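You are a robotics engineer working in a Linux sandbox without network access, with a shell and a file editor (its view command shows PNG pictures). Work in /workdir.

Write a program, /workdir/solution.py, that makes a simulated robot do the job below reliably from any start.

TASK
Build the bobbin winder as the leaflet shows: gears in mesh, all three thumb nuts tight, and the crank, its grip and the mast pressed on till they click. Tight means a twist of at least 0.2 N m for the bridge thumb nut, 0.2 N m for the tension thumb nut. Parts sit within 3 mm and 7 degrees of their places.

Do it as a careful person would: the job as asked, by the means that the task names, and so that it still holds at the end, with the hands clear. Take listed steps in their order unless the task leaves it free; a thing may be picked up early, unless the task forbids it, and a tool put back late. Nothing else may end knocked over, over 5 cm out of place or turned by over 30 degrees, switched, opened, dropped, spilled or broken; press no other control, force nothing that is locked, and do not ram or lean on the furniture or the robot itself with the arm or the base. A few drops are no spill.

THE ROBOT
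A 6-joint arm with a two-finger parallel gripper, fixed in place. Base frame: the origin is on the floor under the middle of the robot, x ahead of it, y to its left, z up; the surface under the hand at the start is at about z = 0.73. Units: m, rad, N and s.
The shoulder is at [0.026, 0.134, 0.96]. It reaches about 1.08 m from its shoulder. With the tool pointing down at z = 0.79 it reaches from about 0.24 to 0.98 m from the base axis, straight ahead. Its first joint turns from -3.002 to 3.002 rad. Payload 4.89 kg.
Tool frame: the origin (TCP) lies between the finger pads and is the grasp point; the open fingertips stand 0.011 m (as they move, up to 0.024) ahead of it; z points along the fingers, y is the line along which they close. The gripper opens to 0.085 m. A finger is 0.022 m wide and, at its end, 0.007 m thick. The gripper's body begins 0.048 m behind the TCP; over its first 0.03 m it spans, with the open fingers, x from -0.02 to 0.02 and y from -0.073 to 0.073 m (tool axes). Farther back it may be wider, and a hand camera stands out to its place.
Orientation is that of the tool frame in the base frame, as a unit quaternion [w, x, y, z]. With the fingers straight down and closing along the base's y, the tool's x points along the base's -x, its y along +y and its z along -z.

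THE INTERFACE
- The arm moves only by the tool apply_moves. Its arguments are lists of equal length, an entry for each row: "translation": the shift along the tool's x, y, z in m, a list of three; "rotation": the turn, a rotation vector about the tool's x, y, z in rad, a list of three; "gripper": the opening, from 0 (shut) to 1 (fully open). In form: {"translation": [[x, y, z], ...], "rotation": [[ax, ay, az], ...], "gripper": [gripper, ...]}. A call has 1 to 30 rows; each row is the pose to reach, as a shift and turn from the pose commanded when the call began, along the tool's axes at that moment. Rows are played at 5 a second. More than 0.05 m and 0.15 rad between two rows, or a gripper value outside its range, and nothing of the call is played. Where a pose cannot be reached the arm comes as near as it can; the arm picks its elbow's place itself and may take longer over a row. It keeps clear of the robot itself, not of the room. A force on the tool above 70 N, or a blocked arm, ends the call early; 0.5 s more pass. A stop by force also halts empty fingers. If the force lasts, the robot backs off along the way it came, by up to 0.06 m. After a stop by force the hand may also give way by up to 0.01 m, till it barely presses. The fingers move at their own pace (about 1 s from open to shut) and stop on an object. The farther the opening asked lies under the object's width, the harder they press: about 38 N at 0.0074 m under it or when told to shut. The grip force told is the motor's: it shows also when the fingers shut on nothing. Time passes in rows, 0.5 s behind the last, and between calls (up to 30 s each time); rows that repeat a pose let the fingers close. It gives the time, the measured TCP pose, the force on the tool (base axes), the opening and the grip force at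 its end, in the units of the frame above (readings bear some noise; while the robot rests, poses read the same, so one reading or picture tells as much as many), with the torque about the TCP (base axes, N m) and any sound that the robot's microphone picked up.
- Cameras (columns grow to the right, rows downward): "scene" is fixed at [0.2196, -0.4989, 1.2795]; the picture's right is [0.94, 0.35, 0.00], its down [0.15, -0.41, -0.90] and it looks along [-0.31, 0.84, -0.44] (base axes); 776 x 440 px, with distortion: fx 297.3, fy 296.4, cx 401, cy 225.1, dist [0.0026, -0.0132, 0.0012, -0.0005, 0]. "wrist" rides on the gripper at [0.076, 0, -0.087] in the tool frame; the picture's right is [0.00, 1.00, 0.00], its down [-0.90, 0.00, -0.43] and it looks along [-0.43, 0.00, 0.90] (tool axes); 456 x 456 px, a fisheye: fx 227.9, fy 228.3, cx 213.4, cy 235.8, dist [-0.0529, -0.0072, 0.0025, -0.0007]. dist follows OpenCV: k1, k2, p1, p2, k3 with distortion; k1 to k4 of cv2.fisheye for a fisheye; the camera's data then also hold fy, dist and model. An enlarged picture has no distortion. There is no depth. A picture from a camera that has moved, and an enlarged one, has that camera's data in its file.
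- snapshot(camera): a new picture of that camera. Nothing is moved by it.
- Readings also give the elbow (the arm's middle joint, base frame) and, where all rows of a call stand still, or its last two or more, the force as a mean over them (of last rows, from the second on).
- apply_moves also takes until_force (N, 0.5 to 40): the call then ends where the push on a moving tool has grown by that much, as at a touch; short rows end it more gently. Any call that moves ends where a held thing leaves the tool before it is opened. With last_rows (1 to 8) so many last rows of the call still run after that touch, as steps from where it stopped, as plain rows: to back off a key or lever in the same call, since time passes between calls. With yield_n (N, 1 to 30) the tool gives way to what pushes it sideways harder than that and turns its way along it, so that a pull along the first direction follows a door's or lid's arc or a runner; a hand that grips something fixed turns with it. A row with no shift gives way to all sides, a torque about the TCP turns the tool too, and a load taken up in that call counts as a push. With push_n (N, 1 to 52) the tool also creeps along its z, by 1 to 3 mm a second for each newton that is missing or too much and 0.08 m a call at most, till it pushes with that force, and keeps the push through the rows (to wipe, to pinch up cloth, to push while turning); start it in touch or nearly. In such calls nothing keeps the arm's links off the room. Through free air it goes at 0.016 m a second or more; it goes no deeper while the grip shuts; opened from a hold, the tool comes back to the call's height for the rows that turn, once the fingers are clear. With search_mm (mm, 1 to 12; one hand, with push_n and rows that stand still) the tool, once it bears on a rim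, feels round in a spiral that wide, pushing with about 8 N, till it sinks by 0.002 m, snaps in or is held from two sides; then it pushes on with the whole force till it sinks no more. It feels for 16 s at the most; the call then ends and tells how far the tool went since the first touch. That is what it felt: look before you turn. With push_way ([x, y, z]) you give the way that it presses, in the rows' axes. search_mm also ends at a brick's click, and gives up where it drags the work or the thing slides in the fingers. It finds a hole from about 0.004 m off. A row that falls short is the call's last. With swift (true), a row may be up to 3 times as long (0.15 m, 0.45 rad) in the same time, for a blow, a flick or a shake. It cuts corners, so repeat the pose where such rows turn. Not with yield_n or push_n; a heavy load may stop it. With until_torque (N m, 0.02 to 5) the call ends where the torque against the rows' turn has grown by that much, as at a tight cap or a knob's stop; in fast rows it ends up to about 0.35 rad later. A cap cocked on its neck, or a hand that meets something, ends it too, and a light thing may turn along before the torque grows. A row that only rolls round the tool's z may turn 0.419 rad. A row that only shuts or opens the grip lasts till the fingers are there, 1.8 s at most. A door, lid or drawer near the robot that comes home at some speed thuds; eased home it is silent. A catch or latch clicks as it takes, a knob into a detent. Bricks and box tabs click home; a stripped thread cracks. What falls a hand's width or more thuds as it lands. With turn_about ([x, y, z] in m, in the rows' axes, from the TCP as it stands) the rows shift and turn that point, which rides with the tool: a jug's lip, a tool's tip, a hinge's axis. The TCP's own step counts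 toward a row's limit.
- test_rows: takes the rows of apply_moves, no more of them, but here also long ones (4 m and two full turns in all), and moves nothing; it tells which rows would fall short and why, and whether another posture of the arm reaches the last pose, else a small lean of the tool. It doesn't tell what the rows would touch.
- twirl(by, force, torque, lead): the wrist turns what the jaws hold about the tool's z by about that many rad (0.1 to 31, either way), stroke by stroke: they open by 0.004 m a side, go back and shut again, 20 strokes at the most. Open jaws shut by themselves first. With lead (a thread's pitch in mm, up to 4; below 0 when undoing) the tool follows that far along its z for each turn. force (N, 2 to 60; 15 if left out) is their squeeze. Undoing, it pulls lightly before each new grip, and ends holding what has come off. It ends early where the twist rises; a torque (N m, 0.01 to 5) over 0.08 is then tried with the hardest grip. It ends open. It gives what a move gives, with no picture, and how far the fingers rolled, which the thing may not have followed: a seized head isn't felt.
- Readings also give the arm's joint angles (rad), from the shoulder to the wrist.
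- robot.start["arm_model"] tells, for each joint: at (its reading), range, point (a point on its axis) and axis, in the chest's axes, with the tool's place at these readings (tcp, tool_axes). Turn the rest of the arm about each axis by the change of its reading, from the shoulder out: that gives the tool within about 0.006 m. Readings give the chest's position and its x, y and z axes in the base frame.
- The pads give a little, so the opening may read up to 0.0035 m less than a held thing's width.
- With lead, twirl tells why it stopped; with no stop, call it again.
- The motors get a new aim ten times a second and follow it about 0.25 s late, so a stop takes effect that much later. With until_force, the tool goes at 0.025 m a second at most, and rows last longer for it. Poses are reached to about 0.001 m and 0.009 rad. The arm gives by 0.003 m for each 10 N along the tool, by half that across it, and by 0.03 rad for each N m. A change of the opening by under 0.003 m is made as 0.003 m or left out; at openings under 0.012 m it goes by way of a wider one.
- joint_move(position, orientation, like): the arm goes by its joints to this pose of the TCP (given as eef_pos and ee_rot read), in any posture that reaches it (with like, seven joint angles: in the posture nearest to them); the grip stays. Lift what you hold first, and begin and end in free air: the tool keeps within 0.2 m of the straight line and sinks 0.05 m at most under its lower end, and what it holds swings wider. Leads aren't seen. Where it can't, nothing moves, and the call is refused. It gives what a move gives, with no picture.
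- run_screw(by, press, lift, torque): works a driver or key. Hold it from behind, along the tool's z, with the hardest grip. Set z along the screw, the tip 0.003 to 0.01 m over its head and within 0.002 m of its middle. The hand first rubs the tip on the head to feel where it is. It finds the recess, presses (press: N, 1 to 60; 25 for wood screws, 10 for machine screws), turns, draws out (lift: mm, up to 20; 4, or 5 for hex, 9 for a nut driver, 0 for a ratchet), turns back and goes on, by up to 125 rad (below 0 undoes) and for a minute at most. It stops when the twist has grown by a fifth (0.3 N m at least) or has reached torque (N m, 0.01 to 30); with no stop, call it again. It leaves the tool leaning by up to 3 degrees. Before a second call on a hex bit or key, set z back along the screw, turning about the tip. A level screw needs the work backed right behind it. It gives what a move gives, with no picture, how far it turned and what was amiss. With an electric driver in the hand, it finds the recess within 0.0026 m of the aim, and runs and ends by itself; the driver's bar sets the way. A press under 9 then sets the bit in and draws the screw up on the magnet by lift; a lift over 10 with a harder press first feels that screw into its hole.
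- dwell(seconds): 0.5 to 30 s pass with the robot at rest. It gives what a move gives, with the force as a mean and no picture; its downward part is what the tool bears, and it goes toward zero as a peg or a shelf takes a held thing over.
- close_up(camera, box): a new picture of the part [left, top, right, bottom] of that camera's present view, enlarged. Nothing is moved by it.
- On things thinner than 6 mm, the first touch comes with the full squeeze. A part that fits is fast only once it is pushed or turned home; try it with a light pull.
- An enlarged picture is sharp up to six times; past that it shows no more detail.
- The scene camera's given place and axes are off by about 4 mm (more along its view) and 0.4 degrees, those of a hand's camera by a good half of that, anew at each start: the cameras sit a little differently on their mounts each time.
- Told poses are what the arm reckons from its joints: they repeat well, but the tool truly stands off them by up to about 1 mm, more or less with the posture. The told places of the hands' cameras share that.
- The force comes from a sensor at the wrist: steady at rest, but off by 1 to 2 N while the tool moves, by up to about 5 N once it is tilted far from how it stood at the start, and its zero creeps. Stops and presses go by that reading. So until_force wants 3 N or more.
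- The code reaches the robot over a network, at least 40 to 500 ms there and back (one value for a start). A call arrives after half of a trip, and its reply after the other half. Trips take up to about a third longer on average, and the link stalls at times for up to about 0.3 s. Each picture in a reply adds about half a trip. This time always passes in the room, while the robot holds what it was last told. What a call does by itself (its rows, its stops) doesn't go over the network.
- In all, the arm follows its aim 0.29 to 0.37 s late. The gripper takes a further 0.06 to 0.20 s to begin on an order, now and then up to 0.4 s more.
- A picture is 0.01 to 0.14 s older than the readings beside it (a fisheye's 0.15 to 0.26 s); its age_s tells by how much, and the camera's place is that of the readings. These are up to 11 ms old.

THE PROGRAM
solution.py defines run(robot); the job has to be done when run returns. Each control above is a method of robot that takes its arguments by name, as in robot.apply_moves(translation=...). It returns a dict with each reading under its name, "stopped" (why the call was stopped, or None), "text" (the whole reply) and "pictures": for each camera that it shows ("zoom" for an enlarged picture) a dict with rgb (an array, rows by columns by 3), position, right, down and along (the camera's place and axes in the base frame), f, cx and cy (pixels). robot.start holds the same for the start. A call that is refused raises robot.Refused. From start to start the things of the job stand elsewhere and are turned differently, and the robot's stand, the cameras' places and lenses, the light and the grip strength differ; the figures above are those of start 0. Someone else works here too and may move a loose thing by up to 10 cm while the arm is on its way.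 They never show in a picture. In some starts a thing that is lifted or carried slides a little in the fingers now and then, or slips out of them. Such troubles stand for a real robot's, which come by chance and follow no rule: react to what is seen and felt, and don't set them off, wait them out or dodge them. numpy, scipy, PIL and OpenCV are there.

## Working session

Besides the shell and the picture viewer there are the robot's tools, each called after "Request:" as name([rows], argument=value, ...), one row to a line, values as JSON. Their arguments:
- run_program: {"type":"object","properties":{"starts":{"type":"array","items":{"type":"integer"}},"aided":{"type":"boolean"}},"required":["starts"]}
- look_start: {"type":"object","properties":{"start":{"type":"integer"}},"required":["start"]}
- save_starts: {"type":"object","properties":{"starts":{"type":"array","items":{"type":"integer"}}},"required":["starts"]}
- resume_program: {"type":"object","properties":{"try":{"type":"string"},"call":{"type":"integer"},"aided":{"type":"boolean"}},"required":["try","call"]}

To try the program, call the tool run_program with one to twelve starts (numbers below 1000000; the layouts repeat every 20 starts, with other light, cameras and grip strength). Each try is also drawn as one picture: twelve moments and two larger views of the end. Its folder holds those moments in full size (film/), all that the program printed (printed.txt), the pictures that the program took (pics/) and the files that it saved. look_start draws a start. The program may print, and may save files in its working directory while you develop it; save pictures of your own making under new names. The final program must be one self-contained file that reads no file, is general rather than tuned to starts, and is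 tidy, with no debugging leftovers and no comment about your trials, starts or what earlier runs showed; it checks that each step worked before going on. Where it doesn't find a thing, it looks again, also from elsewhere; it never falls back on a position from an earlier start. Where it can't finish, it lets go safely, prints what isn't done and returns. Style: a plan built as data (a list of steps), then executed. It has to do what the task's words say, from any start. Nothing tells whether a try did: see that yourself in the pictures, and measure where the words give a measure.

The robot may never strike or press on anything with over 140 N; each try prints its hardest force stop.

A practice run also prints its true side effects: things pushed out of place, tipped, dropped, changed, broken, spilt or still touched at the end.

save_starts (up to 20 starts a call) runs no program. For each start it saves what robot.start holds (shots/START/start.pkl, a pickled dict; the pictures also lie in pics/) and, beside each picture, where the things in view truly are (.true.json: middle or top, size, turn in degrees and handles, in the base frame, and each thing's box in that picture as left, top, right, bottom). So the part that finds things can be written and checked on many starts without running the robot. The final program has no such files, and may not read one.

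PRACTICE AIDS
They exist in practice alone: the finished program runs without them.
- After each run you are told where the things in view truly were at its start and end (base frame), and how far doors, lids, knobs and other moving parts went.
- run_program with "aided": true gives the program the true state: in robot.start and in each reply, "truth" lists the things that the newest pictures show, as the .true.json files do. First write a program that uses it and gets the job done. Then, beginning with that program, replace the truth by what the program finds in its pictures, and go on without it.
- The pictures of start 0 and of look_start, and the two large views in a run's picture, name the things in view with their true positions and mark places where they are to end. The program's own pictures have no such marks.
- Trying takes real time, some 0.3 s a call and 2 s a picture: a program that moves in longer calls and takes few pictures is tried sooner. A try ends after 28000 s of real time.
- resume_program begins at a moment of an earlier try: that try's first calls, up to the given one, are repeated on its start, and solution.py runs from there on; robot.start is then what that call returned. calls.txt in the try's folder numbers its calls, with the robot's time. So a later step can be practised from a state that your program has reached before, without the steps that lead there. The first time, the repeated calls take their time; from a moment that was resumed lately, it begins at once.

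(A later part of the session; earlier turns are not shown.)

```bash
cd /workdir && sed -n 305,432p dev/build.py
```

```text
                if part.kind.period > np.pi and grasp.cost < best.cost:
                    grasp.cost += min(3.0, self.best_placement(step, grasp, wrist_roll(tool))[0])
                best = min(best, grasp, key=lambda grasp: grasp.cost)
        return best if best.hold else None

    def locate(self, part):
        """Looks at a loose part from above; gives that view, or None if the part is not there."""
        kind, arm = part.kind, self.arm
        self.stand_over(part.middle, 0.12 + 1.6 * part.radius, bearing(-arm.pose.R[:, 0]))
        top = arm.scan(part.middle, 0.025 + part.radius, 1)
        screens = self.screens(part)
        pose = slide_search(kind.shape, part.pose, top, (EX, EY), 0.005, screens)[1]
        pose = refine(kind.shape, pose, [top], LEANING if pose.tilt > LEVEL else STANDING, screens)
        seen = [Part(kind, pose, likeness(kind, pose, [top], screens))]
        for toppled in (False, True):
            if max(other.score for other in seen) < SURE:
                seen += sightings(kind, top, self.bench.floor, toppled, 2, screens)
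        best = max(seen, key=lambda other: other.score)
        if best.score < LIKELY:
            return None
        self.bench.settle(part, oriented(kind, best.pose, [top], screens), top.pose.p)
        return top

    def measure(self, part, top, grasp):
        """Adds a look from over the grasp to the one from above; tells whether the two agree."""
        kind, screens = part.kind, self.screens(part)
        tool = part.pose @ grasp.hold.inverse()
        self.travel(tool.shifted(-tool.axis * standoff(kind)), grasp.gap)
        views = [top, self.arm.look(part.middle, 0.012 + part.radius)]
        screens = screens[:-1] + self.screens(part)[-1:]
        free = slide_search(kind.shape, part.pose, views[1], [unit(top.pose.p - part.middle)], 0.012, screens)[1]
        free = refine(kind.shape, free, views, LEANING, screens)
        fits = [(likeness(kind, free, views, screens), free)]
        level = self.bench.floor(part.middle) or BENCH_Z
        for z in {level, level + REST * MM * (kind.rests is not None)} if min(free.tilt, part.pose.tilt) < 0.25 else ():
            for start in (part.pose, free):
                pose = refine(kind.shape, upright((*start.p[:2], z), start.yaw), views, STANDING, screens)
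                fits.append((likeness(kind, pose, views, screens) + 0.08, pose))
        part.score, pose = max(fits, key=lambda fit: fit[0])
        self.bench.settle(part, pose, top.pose.p)
        return likeness(kind, part.pose, views[1:], screens) > LIKELY

    def way_out(self, part):
        """The slide that gives the fingers most room beside a part, without driving it into anything."""
        hull = part.pose.at(part.kind.shape.hull)
        flanks = np.c_[hull, 0 * hull[:, 0]][hull[:, 2] > hull[:, 2].min() + 3 * MM]
        gap = (part.kind.hold[3] + 10) * MM
        tools = [Pose(part.middle + tip_reach(gap) * EZ, hand_axes(part.pose.yaw + yaw))
                 for yaw in ([0] if part.kind.period > np.pi else np.arange(6) * np.pi / 6)]
        least = np.minimum(self.bench.clearances(flanks, part), 4 * MM) - MM
        best = np.inf, None
        for angle in np.arange(16) * np.pi / 8:
            for length in np.arange(0.008, 0.06, 0.008):
                way = length * heading(angle)
                if (self.bench.clearances(flanks + (*way, 0), part) < least).any() or not self.bench.floor(part.middle + 2 * way):
                    break
                cost = min(np.exp(-self.clearances([tool.shifted(way)], gap, part) / (4 * MM)).sum() for tool in tools)
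                best = min(best, (cost + 10 * length, way), key=lambda option: option[0])
        return best[1]

    def drag(self, part):
        """Slides a part that the fingers cannot get at into the open, with their shut tips on top of it."""
        arm, way = self.arm, self.way_out(part)
        heights = part.pose.at(part.kind.shape.hull)[:, 2]
        posture = Posture(np.r_[part.middle[:2], heights.max() + tip_reach(0) + 0.008], -EZ)
        tools = [posture.tool(roll) for roll in np.arange(-2.5, 2.6, 0.5)] if way is not None else []
        costs = [crowding(self.clearances([tool.shifted(s * way - 0.008 * EZ) for s in (0, 0.5, 1)], 0, part))
                 if reachable(tool) and reachable(tool.shifted(way)) else np.inf for tool in tools]
        if min(costs, default=np.inf) < np.inf:
            tool = tools[np.argmin(costs)]
            self.travel(tool, 0)
            arm.grip(0)
            if arm.feel(tool, -(np.ptp(heights) + 0.006) * EZ, 0.002, 4):
                arm.push([arm.pose.shifted(way * share) for share in np.clip(np.linspace(-0.3, 1, 24), 0, 1)], 12)
                part.pose = part.pose.shifted((arm.pose.p - tool.p) * (1, 1, 0))
            arm.move(arm.pose.shifted(0.03 * EZ))

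    def close_in(self, part, step):
        """Settles on a grasp, with the hand over it; None if the part is not borne out or cannot be got at."""
        top = self.locate(part)
        for _ in range(3 if top else 0):
            grasp = self.choose_grasp(part, step)
            before = part.pose
            if grasp is None and part.score > FAIR:
                self.drag(part)
            if grasp is None or not self.measure(part, top, grasp):
                part.doubts += 1
                return None
            if apart(before, part.pose) < 0.005:
                return grasp
        part.doubts += 1 if top else 2
        return None

    def pick(self, part, grasp):
        arm, kind = self.arm, part.kind
        tool = part.pose @ grasp.hold.inverse()
        way = tool.axis * standoff(kind)
        if arm.feel(tool.shifted(-way), way, 0.004, 6):
            self.bumps.append(tool)
            raise Trouble(f'the fingers met something on their way to the {kind.name}')
        if not arm.clasp(kind.hold[3] * MM):
            arm.grip(grasp.gap)
            raise Trouble(f'the fingers did not close on the {kind.name}')
        self.bench.loose.remove(part)
        if kind.rests and abs(part.pose.p[2] - TRAY_Z - REST * MM) < MM:
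            self.bench.rests.append((kind.rests, part.pose))
        self.held = Part(kind, arm.pose.inverse() @ part.pose)
        self.sight_held(lifted=False)
        arm.move(arm.pose.shifted(0.004 * EZ), arm.pose.shifted(0.016 * EZ), rest=0)

    def sight_held(self, lifted=True):
        """Measures how the part sits in the fingers; once lifted, it may have slid down or turned there."""
        arm, kind = self.arm, self.held.kind
        part = Part(kind, arm.pose @ self.held.pose)
        view = arm.look(part.middle, part.radius + 0.008)
        screens = [(finger_screen(arm.gap), arm.pose)]
        x, y, _ = arm.pose.R.T
        turns = np.arange(-2, 3) * min(kind.outline_period / 5, 0.04) if kind.period else [0]

        def fit(ways, span, tips, slack):
            pinch = Pose(part.pose.at(np.array([kind.hold[0], 0, kind.hold[1]]) * MM))
            starts = [pinch @ Pose(R=turn(y * tip)) @ pinch.inverse() @ part.pose @ upright((0, 0, 0), a)
                      for tip in tips for a in turns]
            pose = max((slide_search(kind.shape, start, view, ways, span, screens) for start in starts),
                       key=lambda found: found[0])[1]
            pose = refine(kind.shape, pose, [view], slack, screens, reaches=(0.8, 0.5, 0.4), axes=arm.pose.R)
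            return support(kind.shape, pose, [view], screens), pose
        score, pose = fit((x, y), 0.0007 if lifted else 0.002, [0], GRIPPED)
```

```bash
cd /workdir && cat dev/arm.py dev/bench.py
```

```text
# ----------------------------------------------------------------------------- the arm

STRAIGHT_DOWN = np.diag([-1.0, 1.0, -1.0])
CAMERA_MOUNT = Pose([0.076, 0, -0.0875], turn(EY * np.radians(-25.5)) @ np.array([[0, -1, 0], [1, 0, 0], [0, 0, 1.0]]))
SHOULDER = np.array([0.06, 0.0, 0.96])
SIDE_OFFSET, HAND_LENGTH, WRIST_LINK = 0.134, 0.242, 0.1
MAX_STRETCH, MAX_ROLL = 0.795, 2.9
FULL_GAP, PAD_GIVE = 0.085, 0.0045
ARM_GIVE = 0.38 * MM    # for each newton along the tool
STRIDE, LADEN_STRIDE, ROW_TURN, ROWS = 0.045, 0.03, 0.135, 30


def hand_axes(yaw, pitch=0.0):
    """Tool axes: fingers down and the camera behind them as seen along yaw; pitch points them back."""
    return turn(EZ * yaw) @ STRAIGHT_DOWN @ turn(EY * pitch)


def tip_reach(gap):
    """How far the fingertips stand ahead of the TCP."""
    link = 57.15 * MM
    return 0.024 - 0.92 * (link - np.sqrt(link ** 2 - (gap / 2 - 4.9 * MM) ** 2))


def balls(low, high, radius):
    """Balls (x, y, z, radius) that fill a box; sizes in mm, result in m."""
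    lines = [np.linspace(a + radius, b - radius, int(np.ceil((b - a - 2 * radius) / (1.6 * radius))) + 1)
             for a, b in zip(low, high)]
    return np.stack(np.meshgrid(*lines, [radius]), -1).reshape(-1, 4) * MM


FINGER = np.vstack([balls((-11.5, 0, -8), (11.5, 9, 0.3), 2), balls((-12, 0, -21), (12, 14, -6), 4),
                    balls((-13, 0, -44), (13, 22, -17), 7), balls((-21, -4, -78), (21, 44, -40), 12)])
HAND = np.vstack([balls((-24, -76, -84), (24, 76, -46), 16), balls((-50, -66, -130), (50, 66, -76), 18),
                  balls((24, -28, -130), (104, 28, -62), 24), balls((-50, -50, -240), (50, 50, -105), 50)])


def hand_balls(gap):
    finger = FINGER + (0, gap / 2, tip_reach(gap), 0)
    return np.vstack([finger, finger * (1, -1, 1, 1), HAND])


def finger_screen(gap):
    """The fingers as things that hide what lies behind them."""
    inner, tip = gap / 2 / MM - 0.7, tip_reach(gap) / MM + 1
    return Shape(blocks=[((-12, min(s * inner, s * (inner + thick)), -60), (12, max(s * inner, s * (inner + thick)), end))
                         for s in (-1, 1) for thick, end in ((10, tip), (15, tip - 7), (24, tip - 20))])


class Posture:
    """How the wrist stands when the tool is at p and points along axis."""

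    def __init__(self, p, axis):
        self.p, self.axis = p, axis
        self.wrist = p - HAND_LENGTH * axis
        off = self.wrist - SHOULDER
        self.radius = np.hypot(*off[:2])
        across = heading(bearing(off) + np.arccos(min(1.0, SIDE_OFFSET / self.radius)))
        self.link = unit(np.cross(axis, across))
        self.knuckle = self.wrist - WRIST_LINK * self.link
        self.forearm = self.knuckle - SIDE_OFFSET * across

    def roll(self, tool):
        return float(np.arctan2(tool.R[:, 1] @ -self.link, tool.R[:, 0] @ -self.link))

    def tool(self, roll):
        x = -np.cos(roll) * self.link - np.sin(roll) * np.cross(self.link, self.axis)
        return Pose(self.p, np.column_stack([x, np.cross(self.axis, x), self.axis]))

    @property
    def balls(self):
        return np.c_[[self.wrist, self.knuckle, self.forearm], [0.075] * 3]


def wrist_roll(tool):
    return Posture(tool.p, tool.axis).roll(tool)


def reachable(tool):
    posture = Posture(tool.p, tool.axis)
    return (np.linalg.norm(posture.forearm - SHOULDER) < MAX_STRETCH and posture.radius > 0.23
            and abs(posture.roll(tool)) < MAX_ROLL)


def between(start, goal, shares):
    """Poses on the straight way from start to goal; the wrist rolls the way that its joint allows."""
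    roll, lean = wrist_roll(start), turn_vector(swing(start.axis, goal.axis))
    return [Posture(start.p + s * (goal.p - start.p), turn(s * lean) @ start.axis).tool(
        roll + s * (wrist_roll(goal) - roll)) for s in shares]


def eased(way, stride):
    """Rows along a way (poses) that speed up and slow down; stride is the longest row."""
    lengths = np.cumsum([0] + [max(np.linalg.norm(b.p - a.p) / stride, np.linalg.norm(turn_vector(a.R.T @ b.R)) / ROW_TURN)
                               for a, b in zip(way, way[1:])])
    pace = np.zeros(0)
    while pace.sum() < lengths[-1] - 0.003:
        ranks = np.arange(len(pace) + 1)
        pace = np.minimum(0.35 * (np.minimum(ranks, ranks[::-1]) + 1), 1.0)
    marks = np.interp(np.cumsum(pace) / max(pace.sum(), 1e-9) * lengths[-1], lengths, np.arange(len(way)))
    legs = np.minimum(marks.astype(int), len(way) - 2)
    return [between(way[i], way[i + 1], [mark - i])[0] for i, mark in zip(legs, marks)]


def swivelled(tool, pivot, angles):
    """The tool's poses as it is turned by these angles about the upright through a point."""
    return [upright(pivot, angle) @ tool.shifted(-pivot) for angle in angles]


def straight(start, goal):
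    return between(start, goal, np.linspace(0, 1, 9))


class Arm:
    """Moves in the base frame, and pictures from the hand camera."""

    def __init__(self, robot):
        self.robot = robot
        self.sounds = []
        self.holds = 0.0        # the width of what the fingers hold
        self.take(robot.start)
        self.lens = {k: v for k, v in robot.start['pictures']['wrist'].items() if k != 'rgb'}
        self.frame_size = np.array(robot.start['pictures']['wrist']['rgb'].shape[1::-1])
        self.mount_error = Pose()
        self.balance = np.ones(3)
        self.gap_order = FULL_GAP

    def take(self, reply):
        w, x, y, z = reply['ee_rot']
        self.pose = Pose(reply['eef_pos'], Rotation.from_quat([x, y, z, w]).as_matrix())
        self.gap = reply['finger_gap']
        self.reply = reply
        self.sounds += [reply['heard']] if reply.get('heard') else []
        if self.holds and self.gap < self.holds - PAD_GIVE:
            self.holds = 0.0
            raise Trouble('the part slipped out of the fingers')

    @property
    def camera(self):
        return self.pose @ CAMERA_MOUNT @ self.mount_error

    def play(self, poses, gap=None, **options):
        """Plays rows given as poses in the base frame; tells why they were stopped, if they were."""
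        self.gap_order = self.gap_order if gap is None else float(np.clip(gap, 0, FULL_GAP))
        origin = self.pose
        for i in range(0, len(poses), ROWS):
            steps = [origin.inverse() @ pose for pose in poses[i:i + ROWS]]
            self.take(self.robot.apply_moves(
                translation=[s.p.tolist() for s in steps], rotation=[turn_vector(s.R).tolist() for s in steps],
                gripper=[self.gap_order / FULL_GAP] * len(steps), **options))
            if self.reply['stopped']:
                return self.reply['stopped']
            origin = poses[i + len(steps) - 1]
        return None

    def follow(self, *ways, gap=None, rest=2):
        """Goes along these ways through free air."""
        rows = [row for way in ways for row in eased(way, LADEN_STRIDE if self.holds else STRIDE)]
        stopped = self.play(rows + [ways[-1][-1]] * (rest if rows else 1), gap)
        if stopped:
            raise Trouble(f'the arm was stopped on its way ({stopped})')

    def move(self, *goals, **options):
        self.follow(*map(straight, [self.pose, *goals], goals), **options)

    def feel(self, start, way, pace, force, **options):
        """Goes straight from a pose nearby, at this pace (m a row); tells whether it touched something."""
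        count = int(np.ceil(np.linalg.norm(way) / pace))
        rows = [start.shifted(way * i / count) for i in range(count + 1)]
        return self.play(rows, until_force=force, **options) is not None

    def push(self, rows, force, **options):
        """Plays rows while it presses along the tool, then lets the pressure go."""
        self.play(rows, push_n=force, **options)
        self.play([self.pose.shifted(ARM_GIVE * (self.pose.axis @ self.reply['ft_force']) * self.pose.axis)] * 2)

    def grip(self, gap):
        self.holds = 0.0
        self.play([self.pose] * 2, gap)

    def clasp(self, width):
        """Closes on a thing of this width; tells whether it is there."""
        self.grip(width - 0.012)
        if -PAD_GIVE < self.gap - width < 0.002:
            self.holds = width
        return bool(self.holds)

    def picture(self, box):
        """An enlarged picture; its camera's place tells the tool's pose more finely than the readings do."""
        picture = self.robot.close_up(camera='wrist', box=[float(v) for v in box])['pictures']['zoom']
        self.pose = told_pose(picture) @ CAMERA_MOUNT.inverse()
        return View(picture, told_pose(picture) @ self.mount_error, self.balance)

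    def look(self, centre, radius):
        """An enlarged picture of the ball round a point."""
        middle = self.camera.local(centre)
        across = unit(np.cross(middle, EY))
        ring = [middle + radius * (np.cos(a) * across + np.sin(a) * unit(np.cross(middle, across)))
                for a in np.arange(8) * np.pi / 4]
        pixels = to_pixels(self.lens, np.array(ring))
        return self.picture((*np.clip(pixels.min(0), 0, self.frame_size - 20),
                             *np.clip(pixels.max(0), 20, self.frame_size)))

    def scan(self, centre, half, count):
        """A top view of the level square round a point, from count by count enlarged pictures."""
        yaw = bearing(-self.pose.R[:, 0])
        tile = np.array([(x, y, 0) for x in (-1.06, 0, 1.06) for y in (-1.06, 0, 1.06)]) * half / count
        ticks = ((np.arange(count) * 2 + 1) / count - 1) * half
        views = []
        for x in ticks:
            for y in ticks:
                pixels = to_pixels(self.lens, self.camera.local(upright(centre, yaw).at(tile + (x, y, 0))))
                views.append(self.picture((*np.clip(pixels.min(0), 0, self.frame_size - 20),
                                           *np.clip(pixels.max(0), 20, self.frame_size))))
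        return TopView(views, centre, half, half / count / (228 if count == 1 else 150), yaw)


# ----------------------------------------------------------------------------- the bench

class Trouble(Exception):
    """A step did not work."""


SURE, FAIR, LIKELY = 0.45, 0.3, 0.15    # likeness that needs no second guess, that ends a search, that is worth a look
LEAFLET_LEAN = 0.55
BASKET_HEIGHT, BASKET_WALL = 75, 35
BENCH_TOP = Shape(blocks=[((-5, -1000, -60), (700, 1000, 0))])
FAR = 0.03


def white_balance(top):
    """Gains that give the trays their usual blue."""
    trays = opened(BLUE.mask(top.image), 7) > 0
    return np.array(TRAY_RGB) / np.median(top.image[trays], 0) if trays.any() else np.ones(3)


class Tray:
    def __init__(self, top, outline):
        self.pose, self.half = box_round(top, outline, TRAY_Z)
        (x, y), rim, low, high = self.half / MM, 6, (BENCH_Z - TRAY_Z) / MM, (RIM_Z - TRAY_Z) / MM
        blocks = []
        for side in (-1, 1):
            (x0, x1), (y0, y1) = sorted((side * x, side * (x + rim))), sorted((side * y, side * (y + rim)))
            blocks += [((x0, -y - rim, low), (x1, y + rim, high)), ((-x, y0, low), (x, y1, high))]
        self.bodies = [(Shape(blocks=some), self.pose) for some in (blocks, [((-x, -y, low), (x, y, 0))])]

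    def holds(self, point):
        return (np.abs(self.pose.local(point)[:2]) < self.half).all()


class Bench:
    """What stands where. Its frame lies between the trays, with x towards the leaflet."""

    def __init__(self, top):
        trays = [Tray(top, outline) for outline in patches(opened(BLUE.mask(top.image), 3))[:2]]
        if len(trays) < 2 or min(tray.half.min() for tray in trays) < 0.08:
            raise Trouble('the two trays are not in sight')
        self.trays = sorted(trays, key=lambda tray: bearing(tray.pose.p))
        right, left = (tray.pose.p for tray in self.trays)
        self.frame = upright((right + left) / 2 * (1, 1, 0) + BENCH_Z * EZ, bearing(left - right) - np.pi / 2)
        self.spread = np.linalg.norm(left - right) / 2
        self.front = self.find_front(top)
        self.base = self.find_plate(top)
        self.furniture = self.find_leaflet(top) + self.find_basket(top)
        self.loose, self.refuted, self.rests, self.mounted = [], [], [], {}

    def zone(self, top, low, high):
        rows, columns = np.indices(top.image.shape[:2])
        places = self.frame.local(top.place(np.dstack([columns, rows]), BENCH_Z))[..., :2]
        return ((places > low) & (places < high)).all(-1)

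    def find_front(self, top):
        """A frame on the bench's front edge, with x across the bench."""
        edge = Shape([segment((0, -600, 0), (0, 600, 0), 8)])
        guesses = [self.frame @ upright((-0.21, 0, 0), yaw) for yaw in np.arange(-0.08, 0.08, 0.005)]
        return max((slide_search(edge, guess, top, [guess.R[:, 0]], 0.04) for guess in guesses), key=lambda t: t[0])[1]

    def find_plate(self, top):
        """The base's rough pose; which end is which is left open."""
        mask = RED.mask(top.image) & self.zone(top, (-0.3, -self.spread), (0.3, self.spread))
        blot = blots(top, mask, 0.15, 0.068, PLATE_Z, 1)
        if not blot:
            raise Trouble('the winder base is not in sight')
        return upright(top.place(blot[0][0], PLATE_Z), blot[0][1])

    def find_leaflet(self, top):
        mask = PAPER.mask(top.image) & self.zone(top, (0.1, -self.spread - 0.1), (0.5, self.spread))
        for outline in patches(opened(mask, 3), 1000)[:1]:
            corners = self.frame.local(top.place(cv2.convexHull(outline)[:, 0], BENCH_Z))
            sides = [(a, b) for a, b in zip(corners, np.roll(corners, 1, 0))]
            front = min((s for s in sides if abs(s[0][1] - s[1][1]) > 0.08), key=lambda s: s[0][0] + s[1][0])
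            yaw = wrap(bearing(front[1] - front[0]) + np.pi / 2, np.pi)
            along = upright(front[0], yaw).local(corners)
            ends = along[along[:, 0] < 0.02, 1]
            foot = self.frame @ upright(front[0], yaw) @ Pose((0, (ends.min() + ends.max()) / 2, 0))
            width = max(200, np.ptp(ends) / 2 / MM)
            return [(Shape(blocks=[((-3, -width, -20), (100, width, 325))]),
                     foot @ Pose(R=turn(EY * LEAFLET_LEAN)))]
        return []

    def find_basket(self, top):
        beside = self.spread + 0.1
        mask = RED.mask(top.image) & ~self.zone(top, (-9, -beside), (9, beside)) & self.zone(top, (-0.2, -9), (9, 9))
        for outline in patches(opened(mask, 5), 1000)[:1]:
            middle = self.frame.local(top.place(outline[:, 0], BENCH_Z + 0.03)) / MM
            low, high = np.percentile(middle, (3, 97), axis=0)[:, :2]
            return [(Shape(blocks=[((*(low - BASKET_WALL), 0), (*(high + BASKET_WALL), BASKET_HEIGHT))]), self.frame)]
        return []

    def floor(self, point):
        """The height of what a loose part would lie on at this point; None where none can lie."""
        x, y, _ = self.front.local(point)
        if not (0.006 < x < 0.6 and abs(y) < self.spread + 0.3):
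            return None
        if hidden([point], point + EZ, self.furniture)[0]:
            return None
        if (np.abs(self.base.local(point)[:2]) < (0.15, 0.068)).all():
            decks = [part.pose.p[2] + part.kind.blot[1] * MM for part in self.mounted.values()
                     if part.kind in (LARGE_GEAR, BRIDGE)
                     and hidden([(*point[:2], PLATE_Z)], point + EZ, [(part.kind.shape, self.base @ part.pose)])[0]]
            return PLATE_Z + max(decks, default=0)
        return TRAY_Z if any(tray.holds(point) for tray in self.trays) else BENCH_Z

    def settle(self, part, pose, eye):
        """Gives a part a fitted pose: without a spin that cannot show, and not sunk into the floor."""
        pose = Pose(pose.p, pose.R if part.kind.period else swing(part.pose.axis, pose.axis) @ part.pose.R)
        lowest = min(pose.at(part.kind.shape.hull), key=lambda point: point[2])
        ray = eye - pose.p
        part.pose = pose.shifted(ray / ray[2] * max(0, (self.floor(lowest) or BENCH_Z) - lowest[2] - MM))

    def stock(self, kind, least=0.0):
        return [part for part in self.loose if part.kind is kind and part.score >= least]

    def assembly(self, without=None):
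        return [(PLATE, self.base), (POST_SET, self.base)] + [
            (part.kind.shape, self.base @ part.pose) for part in self.mounted.values() if part is not without]

    def bodies(self, without=None):
        return ([(BENCH_TOP, self.front)] + self.furniture + self.trays[0].bodies + self.trays[1].bodies + self.rests
                + self.assembly(without) + [part.body for part in self.loose if part is not without])

    def clearances(self, cloud, without=None):
        """How far a cloud of balls (x, y, z, radius) keeps from each thing; FAR at the most."""
        gaps = []
        for shape, pose in self.bodies(without):
            local, (low, high) = pose.local(cloud[:, :3]), shape.bounds
            near = (np.maximum(low - local, local - high).max(1) < cloud[:, 3] + FAR)
            gaps.append((shape.distance(local[near]) - cloud[near, 3]).min(initial=FAR))
        return np.array(gaps)

    def take_stock(self, tops, kit):
        """Finds the likeliest loose parts for a list of kinds; a doubtful sighting gives way to a better one."""
        known, added, wanted = [part for part in self.loose if part.score > FAIR], [], list(kit)
        seen = [(part, part.middle + EZ) for part in self.loose if part not in known]
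        for part in known:
            wanted.remove(part.kind)
        screens = self.assembly() + self.furniture + [part.body for part in known]
        kinds = list(dict.fromkeys(wanted))
        for toppled in (False, True):
            seen += [(part, top.pose.p) for kind in kinds for top in tops
                     for part in sightings(kind, top, self.floor, toppled, screens=screens)]
            left, added = list(wanted), []
            for part, eye in sorted(seen, key=lambda s: -s[0].score * s[0].radius ** 0.3):
                if (part.kind in left and part.score > LIKELY
                        and not any(part.covers(other, eye) or other.covers(part, eye) for other in known + added)
                        and (part.score > SURE or not any(part.is_at(other) for other in self.refuted))):
                    left.remove(part.kind)
                    added.append(part)
            kinds = list(dict.fromkeys(left + [part.kind for part in added if part.score < SURE]))
            screens = screens + [part.body for part in added if part.kind not in kinds]
        self.loose = known + added

    def review(self, top):
        """Forgets the loose parts that a top view shows to be gone."""
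        for part in list(self.loose):
            screens = self.assembly() + self.furniture + [other.body for other in self.loose if other is not part]
            hull = part.pose.at(part.kind.shape.hull)
            if top.margin(top.pixels(hull)).min() > 3 and hidden(hull, top.pose.p, screens).mean() < 0.2:
                pose = slide_search(part.kind.shape, part.pose, top, (EX, EY), 0.003)[1]
                if likeness(part.kind, pose, [top], screens) < LIKELY:
                    self.loose.remove(part)
```

```bash
cd /workdir && cat dev/parts.py dev/find.py; cat dev/drops.py dev/drops.sh dev/lg.sh
```

```text
# ----------------------------------------------------------------------------- the kit

BENCH_Z, TRAY_Z, RIM_Z, PLATE_Z = 0.730, 0.737, 0.741, 0.746

BLUE = Colour((195, 240), (0.18, 1), (0.2, 1))
RED = Colour((-40, 14), (0.1, 1), (0.1, 1))
PAPER = Colour(saturation=(0, 0.13), brightness=(0.55, 1))
TRAY_RGB = (94, 120, 163)
PALE = Colour(saturation=(0, 0.22), brightness=(0.18, 1))
STEEL = Colour(saturation=(0, 0.28))
IVORY = Colour(saturation=(0, 0.27), brightness=(0.55, 1))
BLACK = Either(Colour(saturation=(0, 0.2), brightness=(0, 0.52)), Colour((190, 280), (0, 0.42), (0, 0.52)))
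GREEN = Colour((105, 146), (0.22, 1))
BRASS = Colour((28, 80), (0.42, 1))
GLARE = Colour(saturation=(0, 0.45), brightness=(0.66, 1))
YELLOW = Colour((40, 64), (0.36, 1), (0.45, 1))
ORANGE = Colour((5, 32), (0.62, 1), (0.4, 1))
BROWN = Colour((4, 34), (0.12, 0.8), (0.1, 0.6))


@dataclass(frozen=True, eq=False)
class Kind:
    """What a part looks like and how it is held; its frame stands in the middle of its foot (mm)."""
    name: str
    shape: Shape
    colour: Colour
    skin: list          # lines on its surface that show the colour
    blot: tuple         # the patch of colour seen from above: x and z of its middle, half length, half width
    size: tuple         # half length, half width and height
    hold: tuple         # x and z of the grasp, how far the fingertips pass it, and the width there
    period: float = 0   # the turn after which it looks the same; 0 if it is round
    rests: Shape = None     # what it lies on in its tray
    mark: Shape = None  # a detail that tells apart the turns which its outline leaves open
    repeat: float = 0   # the step between those turns
    crown: float = 0    # the height of the face on which it is pressed home

    @property
    def outline_period(self):
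        return self.repeat or self.period


def thumb_nut(name, colour):
    shape = Shape([circle(13, 4), circle(12.7, 14), circle(3.15, 14), circle(3.15, 0)], turned((13, 4), (13, 13.5)),
                  turned((7, 0), (7, 5)) + turned((12.7, 13), (12.7, 14)))
    return Kind(name, shape, colour, [circle(8, 14), circle(13, 9)], (0, 14, 13, 13), (13, 13, 14), (0, 10, 4, 26))


REST = 8
PEG = Shape(drums=turned((7, -REST), (7, 0)))
SQUARE = Shape(rectangle(-5.25, 5.25, 5.25, 49, 0.7), drums=turned((9.2, 28), (9.2, 40)),
               blocks=[((-5.25, -5.25, 38), (5.25, 5.25, 49))], rounding=0.4)
LARGE_GEAR = Kind(
    'large gear',
    Shape(teeth(36, 10) + [circle(10.3, 10), circle(9.2, 40)], turned((10.3, 10), (10.3, 27), (9.2, 28.5), (9.2, 40)),
          turned((38, 0), (38, 10)) + turned((6.5, 40), (6.5, 50))),
    IVORY, [circle(25, 10)], (0, 10, 36, 36), (38, 38, 50), (0, 20, 7, 20.6), np.pi / 2,
    mark=SQUARE, repeat=np.pi / 18)
MIDDLE_GEAR = Kind(
    'middle gear',
    Shape(teeth(18, 10) + [circle(6.6, 22), circle(3.2, 22)], turned((7.5, 10), (7.5, 20.7)),
          turned((20, 0), (20, 10)) + turned((7.5, 20.7), (6.6, 22))),
    GREEN, [circle(12, 10), circle(5, 22)], (0, 10, 17, 17), (20, 20, 22), (0, 16.5, 4, 15), np.pi / 9)
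SPINDLE_GEAR = Kind(
    'spindle gear',
    Shape(teeth(12, 10) + [circle(5.7, 21.5), circle(1.9, 37)],
          turned((7, 10), (7, 17)) + turned((2.7, 21.5), (2.7, 36)),
          turned((14, 0), (14, 10)) + turned((7, 17), (5.7, 19), (5.7, 21.5))),
    BRASS, [circle(8.3, 10), circle(7, 14)], (0, 10, 11, 11), (14, 14, 37), (0, 14.5, 3, 14), np.pi / 6)
SPACER = Kind(
    'spacer', Shape([circle(7.4, 14), circle(4.1, 14), circle(8, 0.5)], drums=turned((8, 0), (8, 13.5), (7.6, 14))),
    PALE, [circle(5.5, 14)], (0, 14, 8, 8), (8, 8, 14), (0, 9, 5, 16))
BRIDGE_HOLES = ((-87, 3.5), (-53, 8), (-23, 8), (31, 11.1), (87, 3.5))
BRIDGE = Kind(
    'bridge',
    Shape(rectangle(-99, 99, 17, 6, 4) + [circle(r, 6, (x, 0)) for x, r in BRIDGE_HOLES],
          blocks=[((-99, -17, 0), (99, 17, 6))]),
    PALE, rectangle(-95, 95, 14, 6, 6), (0, 6, 99, 17), (99, 17, 6), (0, 3, 4, 34), 2 * np.pi,
    rests=Shape(blocks=[((x - 6, -13, -REST), (x + 6, 13, 0)) for x in (-67, 67)]),
    mark=Shape([circle(r, 6, (x, 0)) for x, r in BRIDGE_HOLES[1:4]]), repeat=np.pi)
BLACK_NUT = thumb_nut('black thumb nut', BLACK)
BRASS_NUT = thumb_nut('brass thumb nut', Either(BRASS, GLARE))
THROW = 37.3
CRANK_PIN = [circle(2.3, 27.2, (THROW, 0), 40)], turned((3.45, 14), (3.45, 26), centre=(THROW, 0))
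CRANK = Kind(
    'crank', Shape(*CRANK_PIN, blocks=[((-11.5, -11.9, 0), (47.4, 11.9, 14))], rounding=1.2),
    BLACK, rectangle(-8, 28, 7, 14, 3), (17.95, 14, 29.5, 12), (29.5, 12, 27), (4, 9, 5, 24), 2 * np.pi,
    mark=Shape(*CRANK_PIN), repeat=np.pi, crown=14)
GRIP = Kind(
    'crank grip',
    Shape([circle(9, 0), circle(7, 27.7, count=24), circle(3.7, 0)],
          turned((9, 0), (11, 16), (10.3, 23.7), (7, 27.7))),
    BROWN, [circle(9.7, 6), circle(11, 16), circle(8.6, 25.7), circle(4, 27.7)],
    (0, 16, 11, 11), (11, 11, 28), (0, 17, 6, 22), crown=28)
FELT = Kind(
    'felt', Shape([circle(13, 0.6), circle(12.9, 3.8), circle(3.5, 4, count=12)], drums=turned((13, 0), (13, 4))),
    GREEN, [circle(8, 4)], (0, 4, 13, 13), (13, 13, 4), (0, 2.5, 3, 26), rests=PEG)
DISC = Kind(
    'tension disc',
    Shape([circle(14, 3.6), circle(3.5, 2, count=12)], drums=turned((14, 0), (14, 2))),
    STEEL, [circle(9, 3)], (0, 4, 14, 14), (14, 14, 4), (0, 2.5, 3, 28), rests=PEG)
SPRING = Kind(
    'spring', Shape([circle(6.8, 14.3), circle(5.7, 15), circle(3.5, 15), circle(6.8, 1), circle(3.5, 0)],
                    turned((6.7, 0), (6.7, 14.3))),
    STEEL, [circle(4.6, 15), circle(6.3, 14.8)], (0, 12, 7, 7), (7, 7, 15), (0, 9, 5, 13.6))
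HOLDER = Kind(
    'cone holder',
    Shape([circle(27, 0), circle(27, 4), circle(16, 4), circle(12, 32), circle(4.4, 32)],
          turned((27, 0), (27, 4), (16, 4), (12, 32))),
    YELLOW, [circle(22, 4), circle(8, 32)], (0, 4, 27, 27), (27, 27, 32), (0, 22, 6, 28))
CONE = Kind(
    'thread cone',
    Shape([circle(23.9, 5), circle(17.2, 71.5), circle(11.3, 78), circle(6.4, 78)],
          turned((23, 0), (23.9, 5), (17.2, 71.5), (11.4, 71.5), (11.4, 78))),
    ORANGE, [circle(14.5, 71.5), circle(19.4, 50), circle(21.9, 25)], (0, 45, 21, 21), (24, 24, 78), (0, 58, 8, 39))
BOBBIN = Kind(
    'bobbin', Shape([circle(10.3, 11.5), circle(3.1, 11.5), circle(10.3, 0.5), circle(3.1, 0)],
                    drums=turned((10.3, 0), (10.3, 1), (4, 1), (4, 10.5), (10.3, 10.5), (10.3, 11.5))),
    PALE, [circle(7, 11.5)], (0, 11.5, 10, 10), (10.3, 10.3, 11.5), (0, 6, 4.5, 20.5))
MAST = Kind(
    'thread mast',
    Shape([circle(8.3, 0), circle(6, 122), circle(6, 111)],
          turned((8.3, 0), (8.3, 26)) + turned((2, 28), (2, 111)),
          turned((8.3, 26), (2, 28)) + turned((6, 111), (6, 113), (3.5, 116.5), (6, 120), (6, 122))),
    PALE, [circle(3, 122)], (0, 120, 6, 6), (8.3, 8.3, 122), (0, 116.5, 8, 12), crown=122)

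POSTS = {  # x, y, height, radius and the radius of the flat tip
    'right stud': (126, 0, 37, 3, 2), 'large': (70, 0, 26, 3, 1.8), 'middle': (16, 0, 20, 3, 1.8),
    'spindle': (-14, 0, 17, 3, 1.8), 'left stud': (-48, 0, 37, 3, 2), 'mast': (-54, 50, 16, 3.4, 2.3),
    'cone': (-114, 32, 28, 4.1, 2.9), 'tension': (-102, -40, 54, 3, 2)}
POST_BODIES = ([(x, y, radius, 0, radius, height - 0.5) for x, y, height, radius, _ in POSTS.values()]
               + turned((10, 0), (10, 10), centre=POSTS['tension'][:2]))
POST_MARKS = ([circle(tip, height, (x, y), 36) for x, y, height, _, tip in POSTS.values()]
              + [circle(7.7, 0.5, POSTS[name][:2]) for name in ('large', 'middle', 'spindle')])
POST_SET = Shape(POST_MARKS, drums=[(*body[:5], body[5] - 0.8) for body in POST_BODIES])
PLATE = Shape(blocks=[((-152, -68.5, -16), (148.5, 68.5, -0.5))])
BASE = Shape(POST_MARKS, drums=POST_BODIES, blocks=[((-152.2, -68.5, -16), (148.4, 68.5, 0))], rounding=3)


# ----------------------------------------------------------------------------- finding parts

@dataclass(eq=False)
class Part:
    kind: Kind
    pose: Pose
    score: float = 0.0
    doubts: int = 0

    @property
    def middle(self):
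        return self.pose.at([self.kind.blot[0] * MM, 0, self.kind.size[2] * MM / 2])

    @property
    def radius(self):
        half_length, half_width, height = self.kind.size
        return MM * np.hypot(np.hypot(half_length, half_width * (half_length != half_width)), height / 2)

    @property
    def body(self):
        return self.kind.shape, self.pose

    def is_at(self, other):
        return self.kind is other.kind and np.linalg.norm(self.middle - other.middle) < 0.008

    def covers(self, other, eye):
        """Whether an eye sees the other part's patch of colour in line with this part."""
        spot = other.pose.at([other.kind.blot[0] * MM, 0, other.kind.blot[1] * MM])
        line = spot + np.outer(np.arange(-0.13, 0.13, 0.002), unit(eye - spot))
        return self.kind.shape.distance(self.pose.local(line)).min() < 2 * MM


def patches(mask, least=50):
    """The outlines of a mask's patches, the largest first."""
    outlines = cv2.findContours(mask.astype(np.uint8), cv2.RETR_EXTERNAL, cv2.CHAIN_APPROX_NONE)[0]
    return sorted((o for o in outlines if cv2.contourArea(o) >= least), key=cv2.contourArea, reverse=True)


def opened(mask, size):
    return cv2.morphologyEx(mask.astype(np.uint8), cv2.MORPH_OPEN, np.ones((size, size), np.uint8))


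def box_round(top, outline, z):
    """The smallest level rectangle round an outline: its frame, x along it, and its half sizes."""
    a, b, c, _ = top.place(cv2.boxPoints(cv2.minAreaRect(outline)), z)
    long, short = sorted((b - a, c - b), key=np.linalg.norm, reverse=True)
    return upright((a + c) / 2, bearing(long)), np.linalg.norm([long, short], axis=1) / 2


def blots(top, mask, half_length, half_width, z, count):
    """Where a mask has patches of this size (m): pixel, yaw and how clearly, the clearest first."""
    scale = top.lens['f'] / (top.pose.p[2] - z)
    shrink = max(1.0, scale * half_width / 6)
    small = cv2.resize(mask.astype(np.float32), None, fx=1 / shrink, fy=1 / shrink, interpolation=cv2.INTER_AREA)
    band = max(4 * MM, 0.4 * half_width)
    reach = int((np.hypot(half_length, half_width) + band) * scale / shrink) + 1
    x, y = np.meshgrid(*[np.arange(-reach, reach + 1) * shrink / scale] * 2)
    angles = [0.0] if half_length == half_width else np.arange(0, np.pi, 4 * MM / half_length)
    responses = []
    for a in angles:
        outside = np.hypot(x, y) - half_width if len(angles) == 1 else np.maximum(
            np.abs(x * np.cos(a) + y * np.sin(a)) - half_length, np.abs(y * np.cos(a) - x * np.sin(a)) - half_width)
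        inner, outer = outside <= 0, (outside > 0) & (outside <= band)
        responses.append(cv2.filter2D(small, -1, inner / inner.sum() - outer / outer.sum()))
    best, which, found = np.max(responses, 0), np.argmax(responses, 0), []
    while len(found) < count and best.max() > 0.12:
        row, column = np.unravel_index(best.argmax(), best.shape)
        found.append(((np.array([column, row]) + 0.5) * shrink - 0.5, top.pose.yaw - angles[which[row, column]],
                      float(best[row, column])))
        cv2.circle(best, (int(column), int(row)), int((half_width + band) * scale / shrink), 0.0, -1)
    return found


def side_rests(kind):
    """The ways in which a turned part lies on its side: axes, and its frame's height over the floor."""
    r0, z0, r1, z1 = kind.shape.solids[:, 2:].T
    corners = np.c_[np.r_[r0, r1, -r0, -r1], np.r_[z0, z1, z0, z1]]
    hull = cv2.convexHull(corners.astype(np.float32))[:, 0].astype(float)
    for a, b in zip(hull, np.roll(hull, -1, 0)):
        normal = unit([b[1] - a[1], 0, a[0] - b[0]])
        if normal[0] > 0.3 and abs(b[1] - a[1]) > max(5, 0.25 * kind.size[2]) * MM:
            yield swing(normal, -EZ), normal[0] * a[0] + normal[2] * a[1]


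def attitudes(kind, yaw, toppled):
    """The ways in which a part may stand, or else lean or lie: axes, and its frame's height over the floor."""
    if kind.period > np.pi:
        return [(turn(EZ * (yaw + a)), 0.0) for a in (0, np.pi)] * (not toppled)
    if not toppled:
        return [(turn(EZ * a), 0.0) for a in np.arange(4 if kind.period else 1) * kind.outline_period / 4]
    leaning = [(turn(heading(a) * 0.45), 0.3 * kind.size[0] * MM) for a in np.arange(8) * np.pi / 4]
    steps = int(np.clip(kind.size[2], 24, 72))
    return leaning + [(turn(EZ * a) @ axes, lift) for axes, lift in side_rests(kind)
                      for a in np.arange(steps) * 2 * np.pi / steps]


def likeness(kind, pose, views, screens=()):
    """How well the pictures bear out a part at this pose, by its edges and its colour: 0 to 1."""
    points, hits = np.vstack([line[0] for line in kind.skin]), []
    for view in views:
        world = pose.at(points[~kind.shape.hides(points, pose.local(view.pose.p))])
        world = world[~hidden(world, view.pose.p, screens) & (view.margin(view.pixels(world)) > 0)]
        hits += list(kind.colour.mask(view.colours(world))) if len(world) else []
    share = np.mean(hits) if hits else 0.5
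    shown = max(np.mean(view.margin(view.pixels(pose.at(kind.shape.hull))) > 0) for view in views)
    return support(kind.shape, pose, views, screens) * min(1.0, 0.25 + share) * min(1.0, 1.3 * shown)


def oriented(kind, pose, views, screens=()):
    """Of the poses that share this one's outline, the one that the part's mark bears out."""
    if kind.mark is None:
        return pose
    middle = Pose((kind.blot[0] * MM, 0, 0))
    poses = [pose @ middle @ upright((0, 0, 0), i * kind.repeat) @ middle.inverse()
             for i in range(round(kind.period / kind.repeat))]
    return max(poses, key=lambda pose: support(kind.mark, pose, views, screens, within=0.5 * MM))


def sightings(kind, top, floor, toppled=False, count=5, screens=()):
    """Where a top view may show a part of this kind; floor gives the height under a point, or None."""
    x, z, half_length, half_width = np.array(kind.blot) * MM
    z = min(z, half_width) if toppled else z
    found = []
    mask = kind.colour.mask(top.image) & top.standing_out(max(0.055, 5 * half_width, min(0.11, 3.5 * half_length)))
    for pixel, yaw, clarity in blots(top, mask, half_length, half_width, TRAY_Z + z, 4 * count):
        level = floor(top.place(pixel, TRAY_Z + z))
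        if level is None or hidden([top.place(pixel, level + z / 2)], top.pose.p, screens)[0]:
            continue
        level += REST * MM * (kind.rests is not None and level == TRAY_Z and not toppled)
        tries = []
        for axes, lift in attitudes(kind, yaw, toppled):
            offset = axes @ (x, 0, kind.blot[1] * MM)
            pose = Pose(top.place(pixel, level + lift + offset[2]) - offset, axes)
            tries.append(slide_search(kind.shape, pose, top, (EX, EY), 5 * MM + 0.3 * half_width))
        fits = []
        for _, pose in sorted(tries, key=lambda t: -t[0])[:3 if toppled else 2]:
            lean = 0.1 if toppled else 0.02 if kind is CRANK else 0.003
            pose = refine(kind.shape, pose, [top], np.array([0.003, 0.003, lean / 100, lean, lean, 0.1]), screens,
                          reaches=(3, 1.5, 0.8, 0.5))
            odds = min(1.0, 0.45 + clarity) * (0.85 if toppled else 1)
            fits.append(Part(kind, pose, odds * likeness(kind, pose, [top], screens)))
        found += sorted((part for part in fits if floor(part.middle)), key=lambda part: -part.score)[:1]
        if len(found) == count:
            break
    return sorted(found, key=lambda part: -part.score)


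# ---- practice only: lets parts go on purpose, to exercise the recovery
_P_DROP = 0.4
_play = Arm.play
def _dropping_play(self, poses, gap=None, **options):
    if 'rng' not in _S: _S['rng'] = np.random.default_rng(int(self.robot.start['pictures']['scene']['rgb'].sum())); _S['tried'] = set()
    if self.holds and not options and len(poses) > 7 and _S['tag'] not in _S['tried'] and _S['tag'] != 'survey':
        _S['tried'].add(_S['tag'])
        if _S['rng'].random() < _P_DROP and ('_ONLY' not in globals() or _S['tag'] in _ONLY):
            k = int(_S['rng'].integers(2, min(len(poses) - 1, 12))); order, holds = self.gap_order, self.holds
            origin = self.pose; steps = [origin.inverse() @ p for p in poses[:k + 2]]
            self.take(self.robot.apply_moves(translation=[s.p.tolist() for s in steps], rotation=[turn_vector(s.R).tolist() for s in steps],
                      gripper=[order / FULL_GAP] * (k - 1) + [(holds + 0.006) / FULL_GAP] * 3))
            log(f'  DROPPED at {self.pose.p / MM}')
            return _play(self, [self.pose] * 2, order)
    return _play(self, poses, gap, **options)
Arm.play = _dropping_play
def _execute(self, plan):
    self.wanted = [step.kind for step in plan]; left = []
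    if self.persist('survey', self.survey):
        for step in plan:
            if step.host != 'base' and step.host in [s.name for s in left]: left.append(step); continue
            if not self.persist(step.name, partial(self.mount, step)):
                left.append(step); log('GAVE UP', step.name); self.persist('recover', self.recover)
                if step.kind in self.wanted:
                    self.wanted.remove(step.kind)
                    for part in self.bench.stock(step.kind)[self.wanted.count(step.kind):]: self.bench.loose.remove(part)
                if len(left) > 2: break
    return left
Builder.execute = _execute
Builder.screw = lambda self, step, height: True
_height = Builder.height
Builder.height = lambda self, step: min(_height(self, step), 0.002) if step.finish == 'screw' else _height(self, step)
ATTEMPTS = 4
#!/bin/bash
# per step with a drop: how many attempts, and the troubles
for f in /workdir/runs/$1*/log.txt; do echo "## $(basename $(dirname $f))"; awk '
/^== /{n=$0; sub(/ #.*/,"",n); sub(/^== /,"",n); if(n!=cur){ if(d) print "  " cur ": " msg; cur=n; msg=""; d=0 } }
/DROPPED/{d=1; msg=msg "drop"}
/^SAID/{ m=$0; sub(/^SAID [^:]*: /,"",m); if (m !~ /slipped/ || msg !~ /drop$/) msg=msg " | " substr(m,1,38); else msg=msg "."; d=1}
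/GAVE UP/{msg=msg " GAVE UP"}
/DRAGGED/{msg=msg " drag"}
/set down/{if(d) msg=msg " sd"}
END{ if(d) print "  " cur ": " msg}' $f; done
#!/bin/bash
# dev/lg.sh run [from-regex] [width] : compact log (V=1 shows the fits)
grep -v "^    [A-Za-z~^]\|^  File" /workdir/runs/$1*/log.txt | sed -n "/${2:-.}/,\$p" | { [ -n "$V" ] && cat || grep -v " sup \["; } | sed 's/  */ /g; s/\[ /[/g; s/ \]/]/g; s/until_force=8 yield_n=2/feel/; s/stopped in row [0-9]*: //; s/|stopped: the twist.*//; s/the twist at the wrist rose to the torque asked for/TWIST/; s/by=31 force=15 torque=0.3 lead=1.0//' | cut -c1-${3:-210}
```

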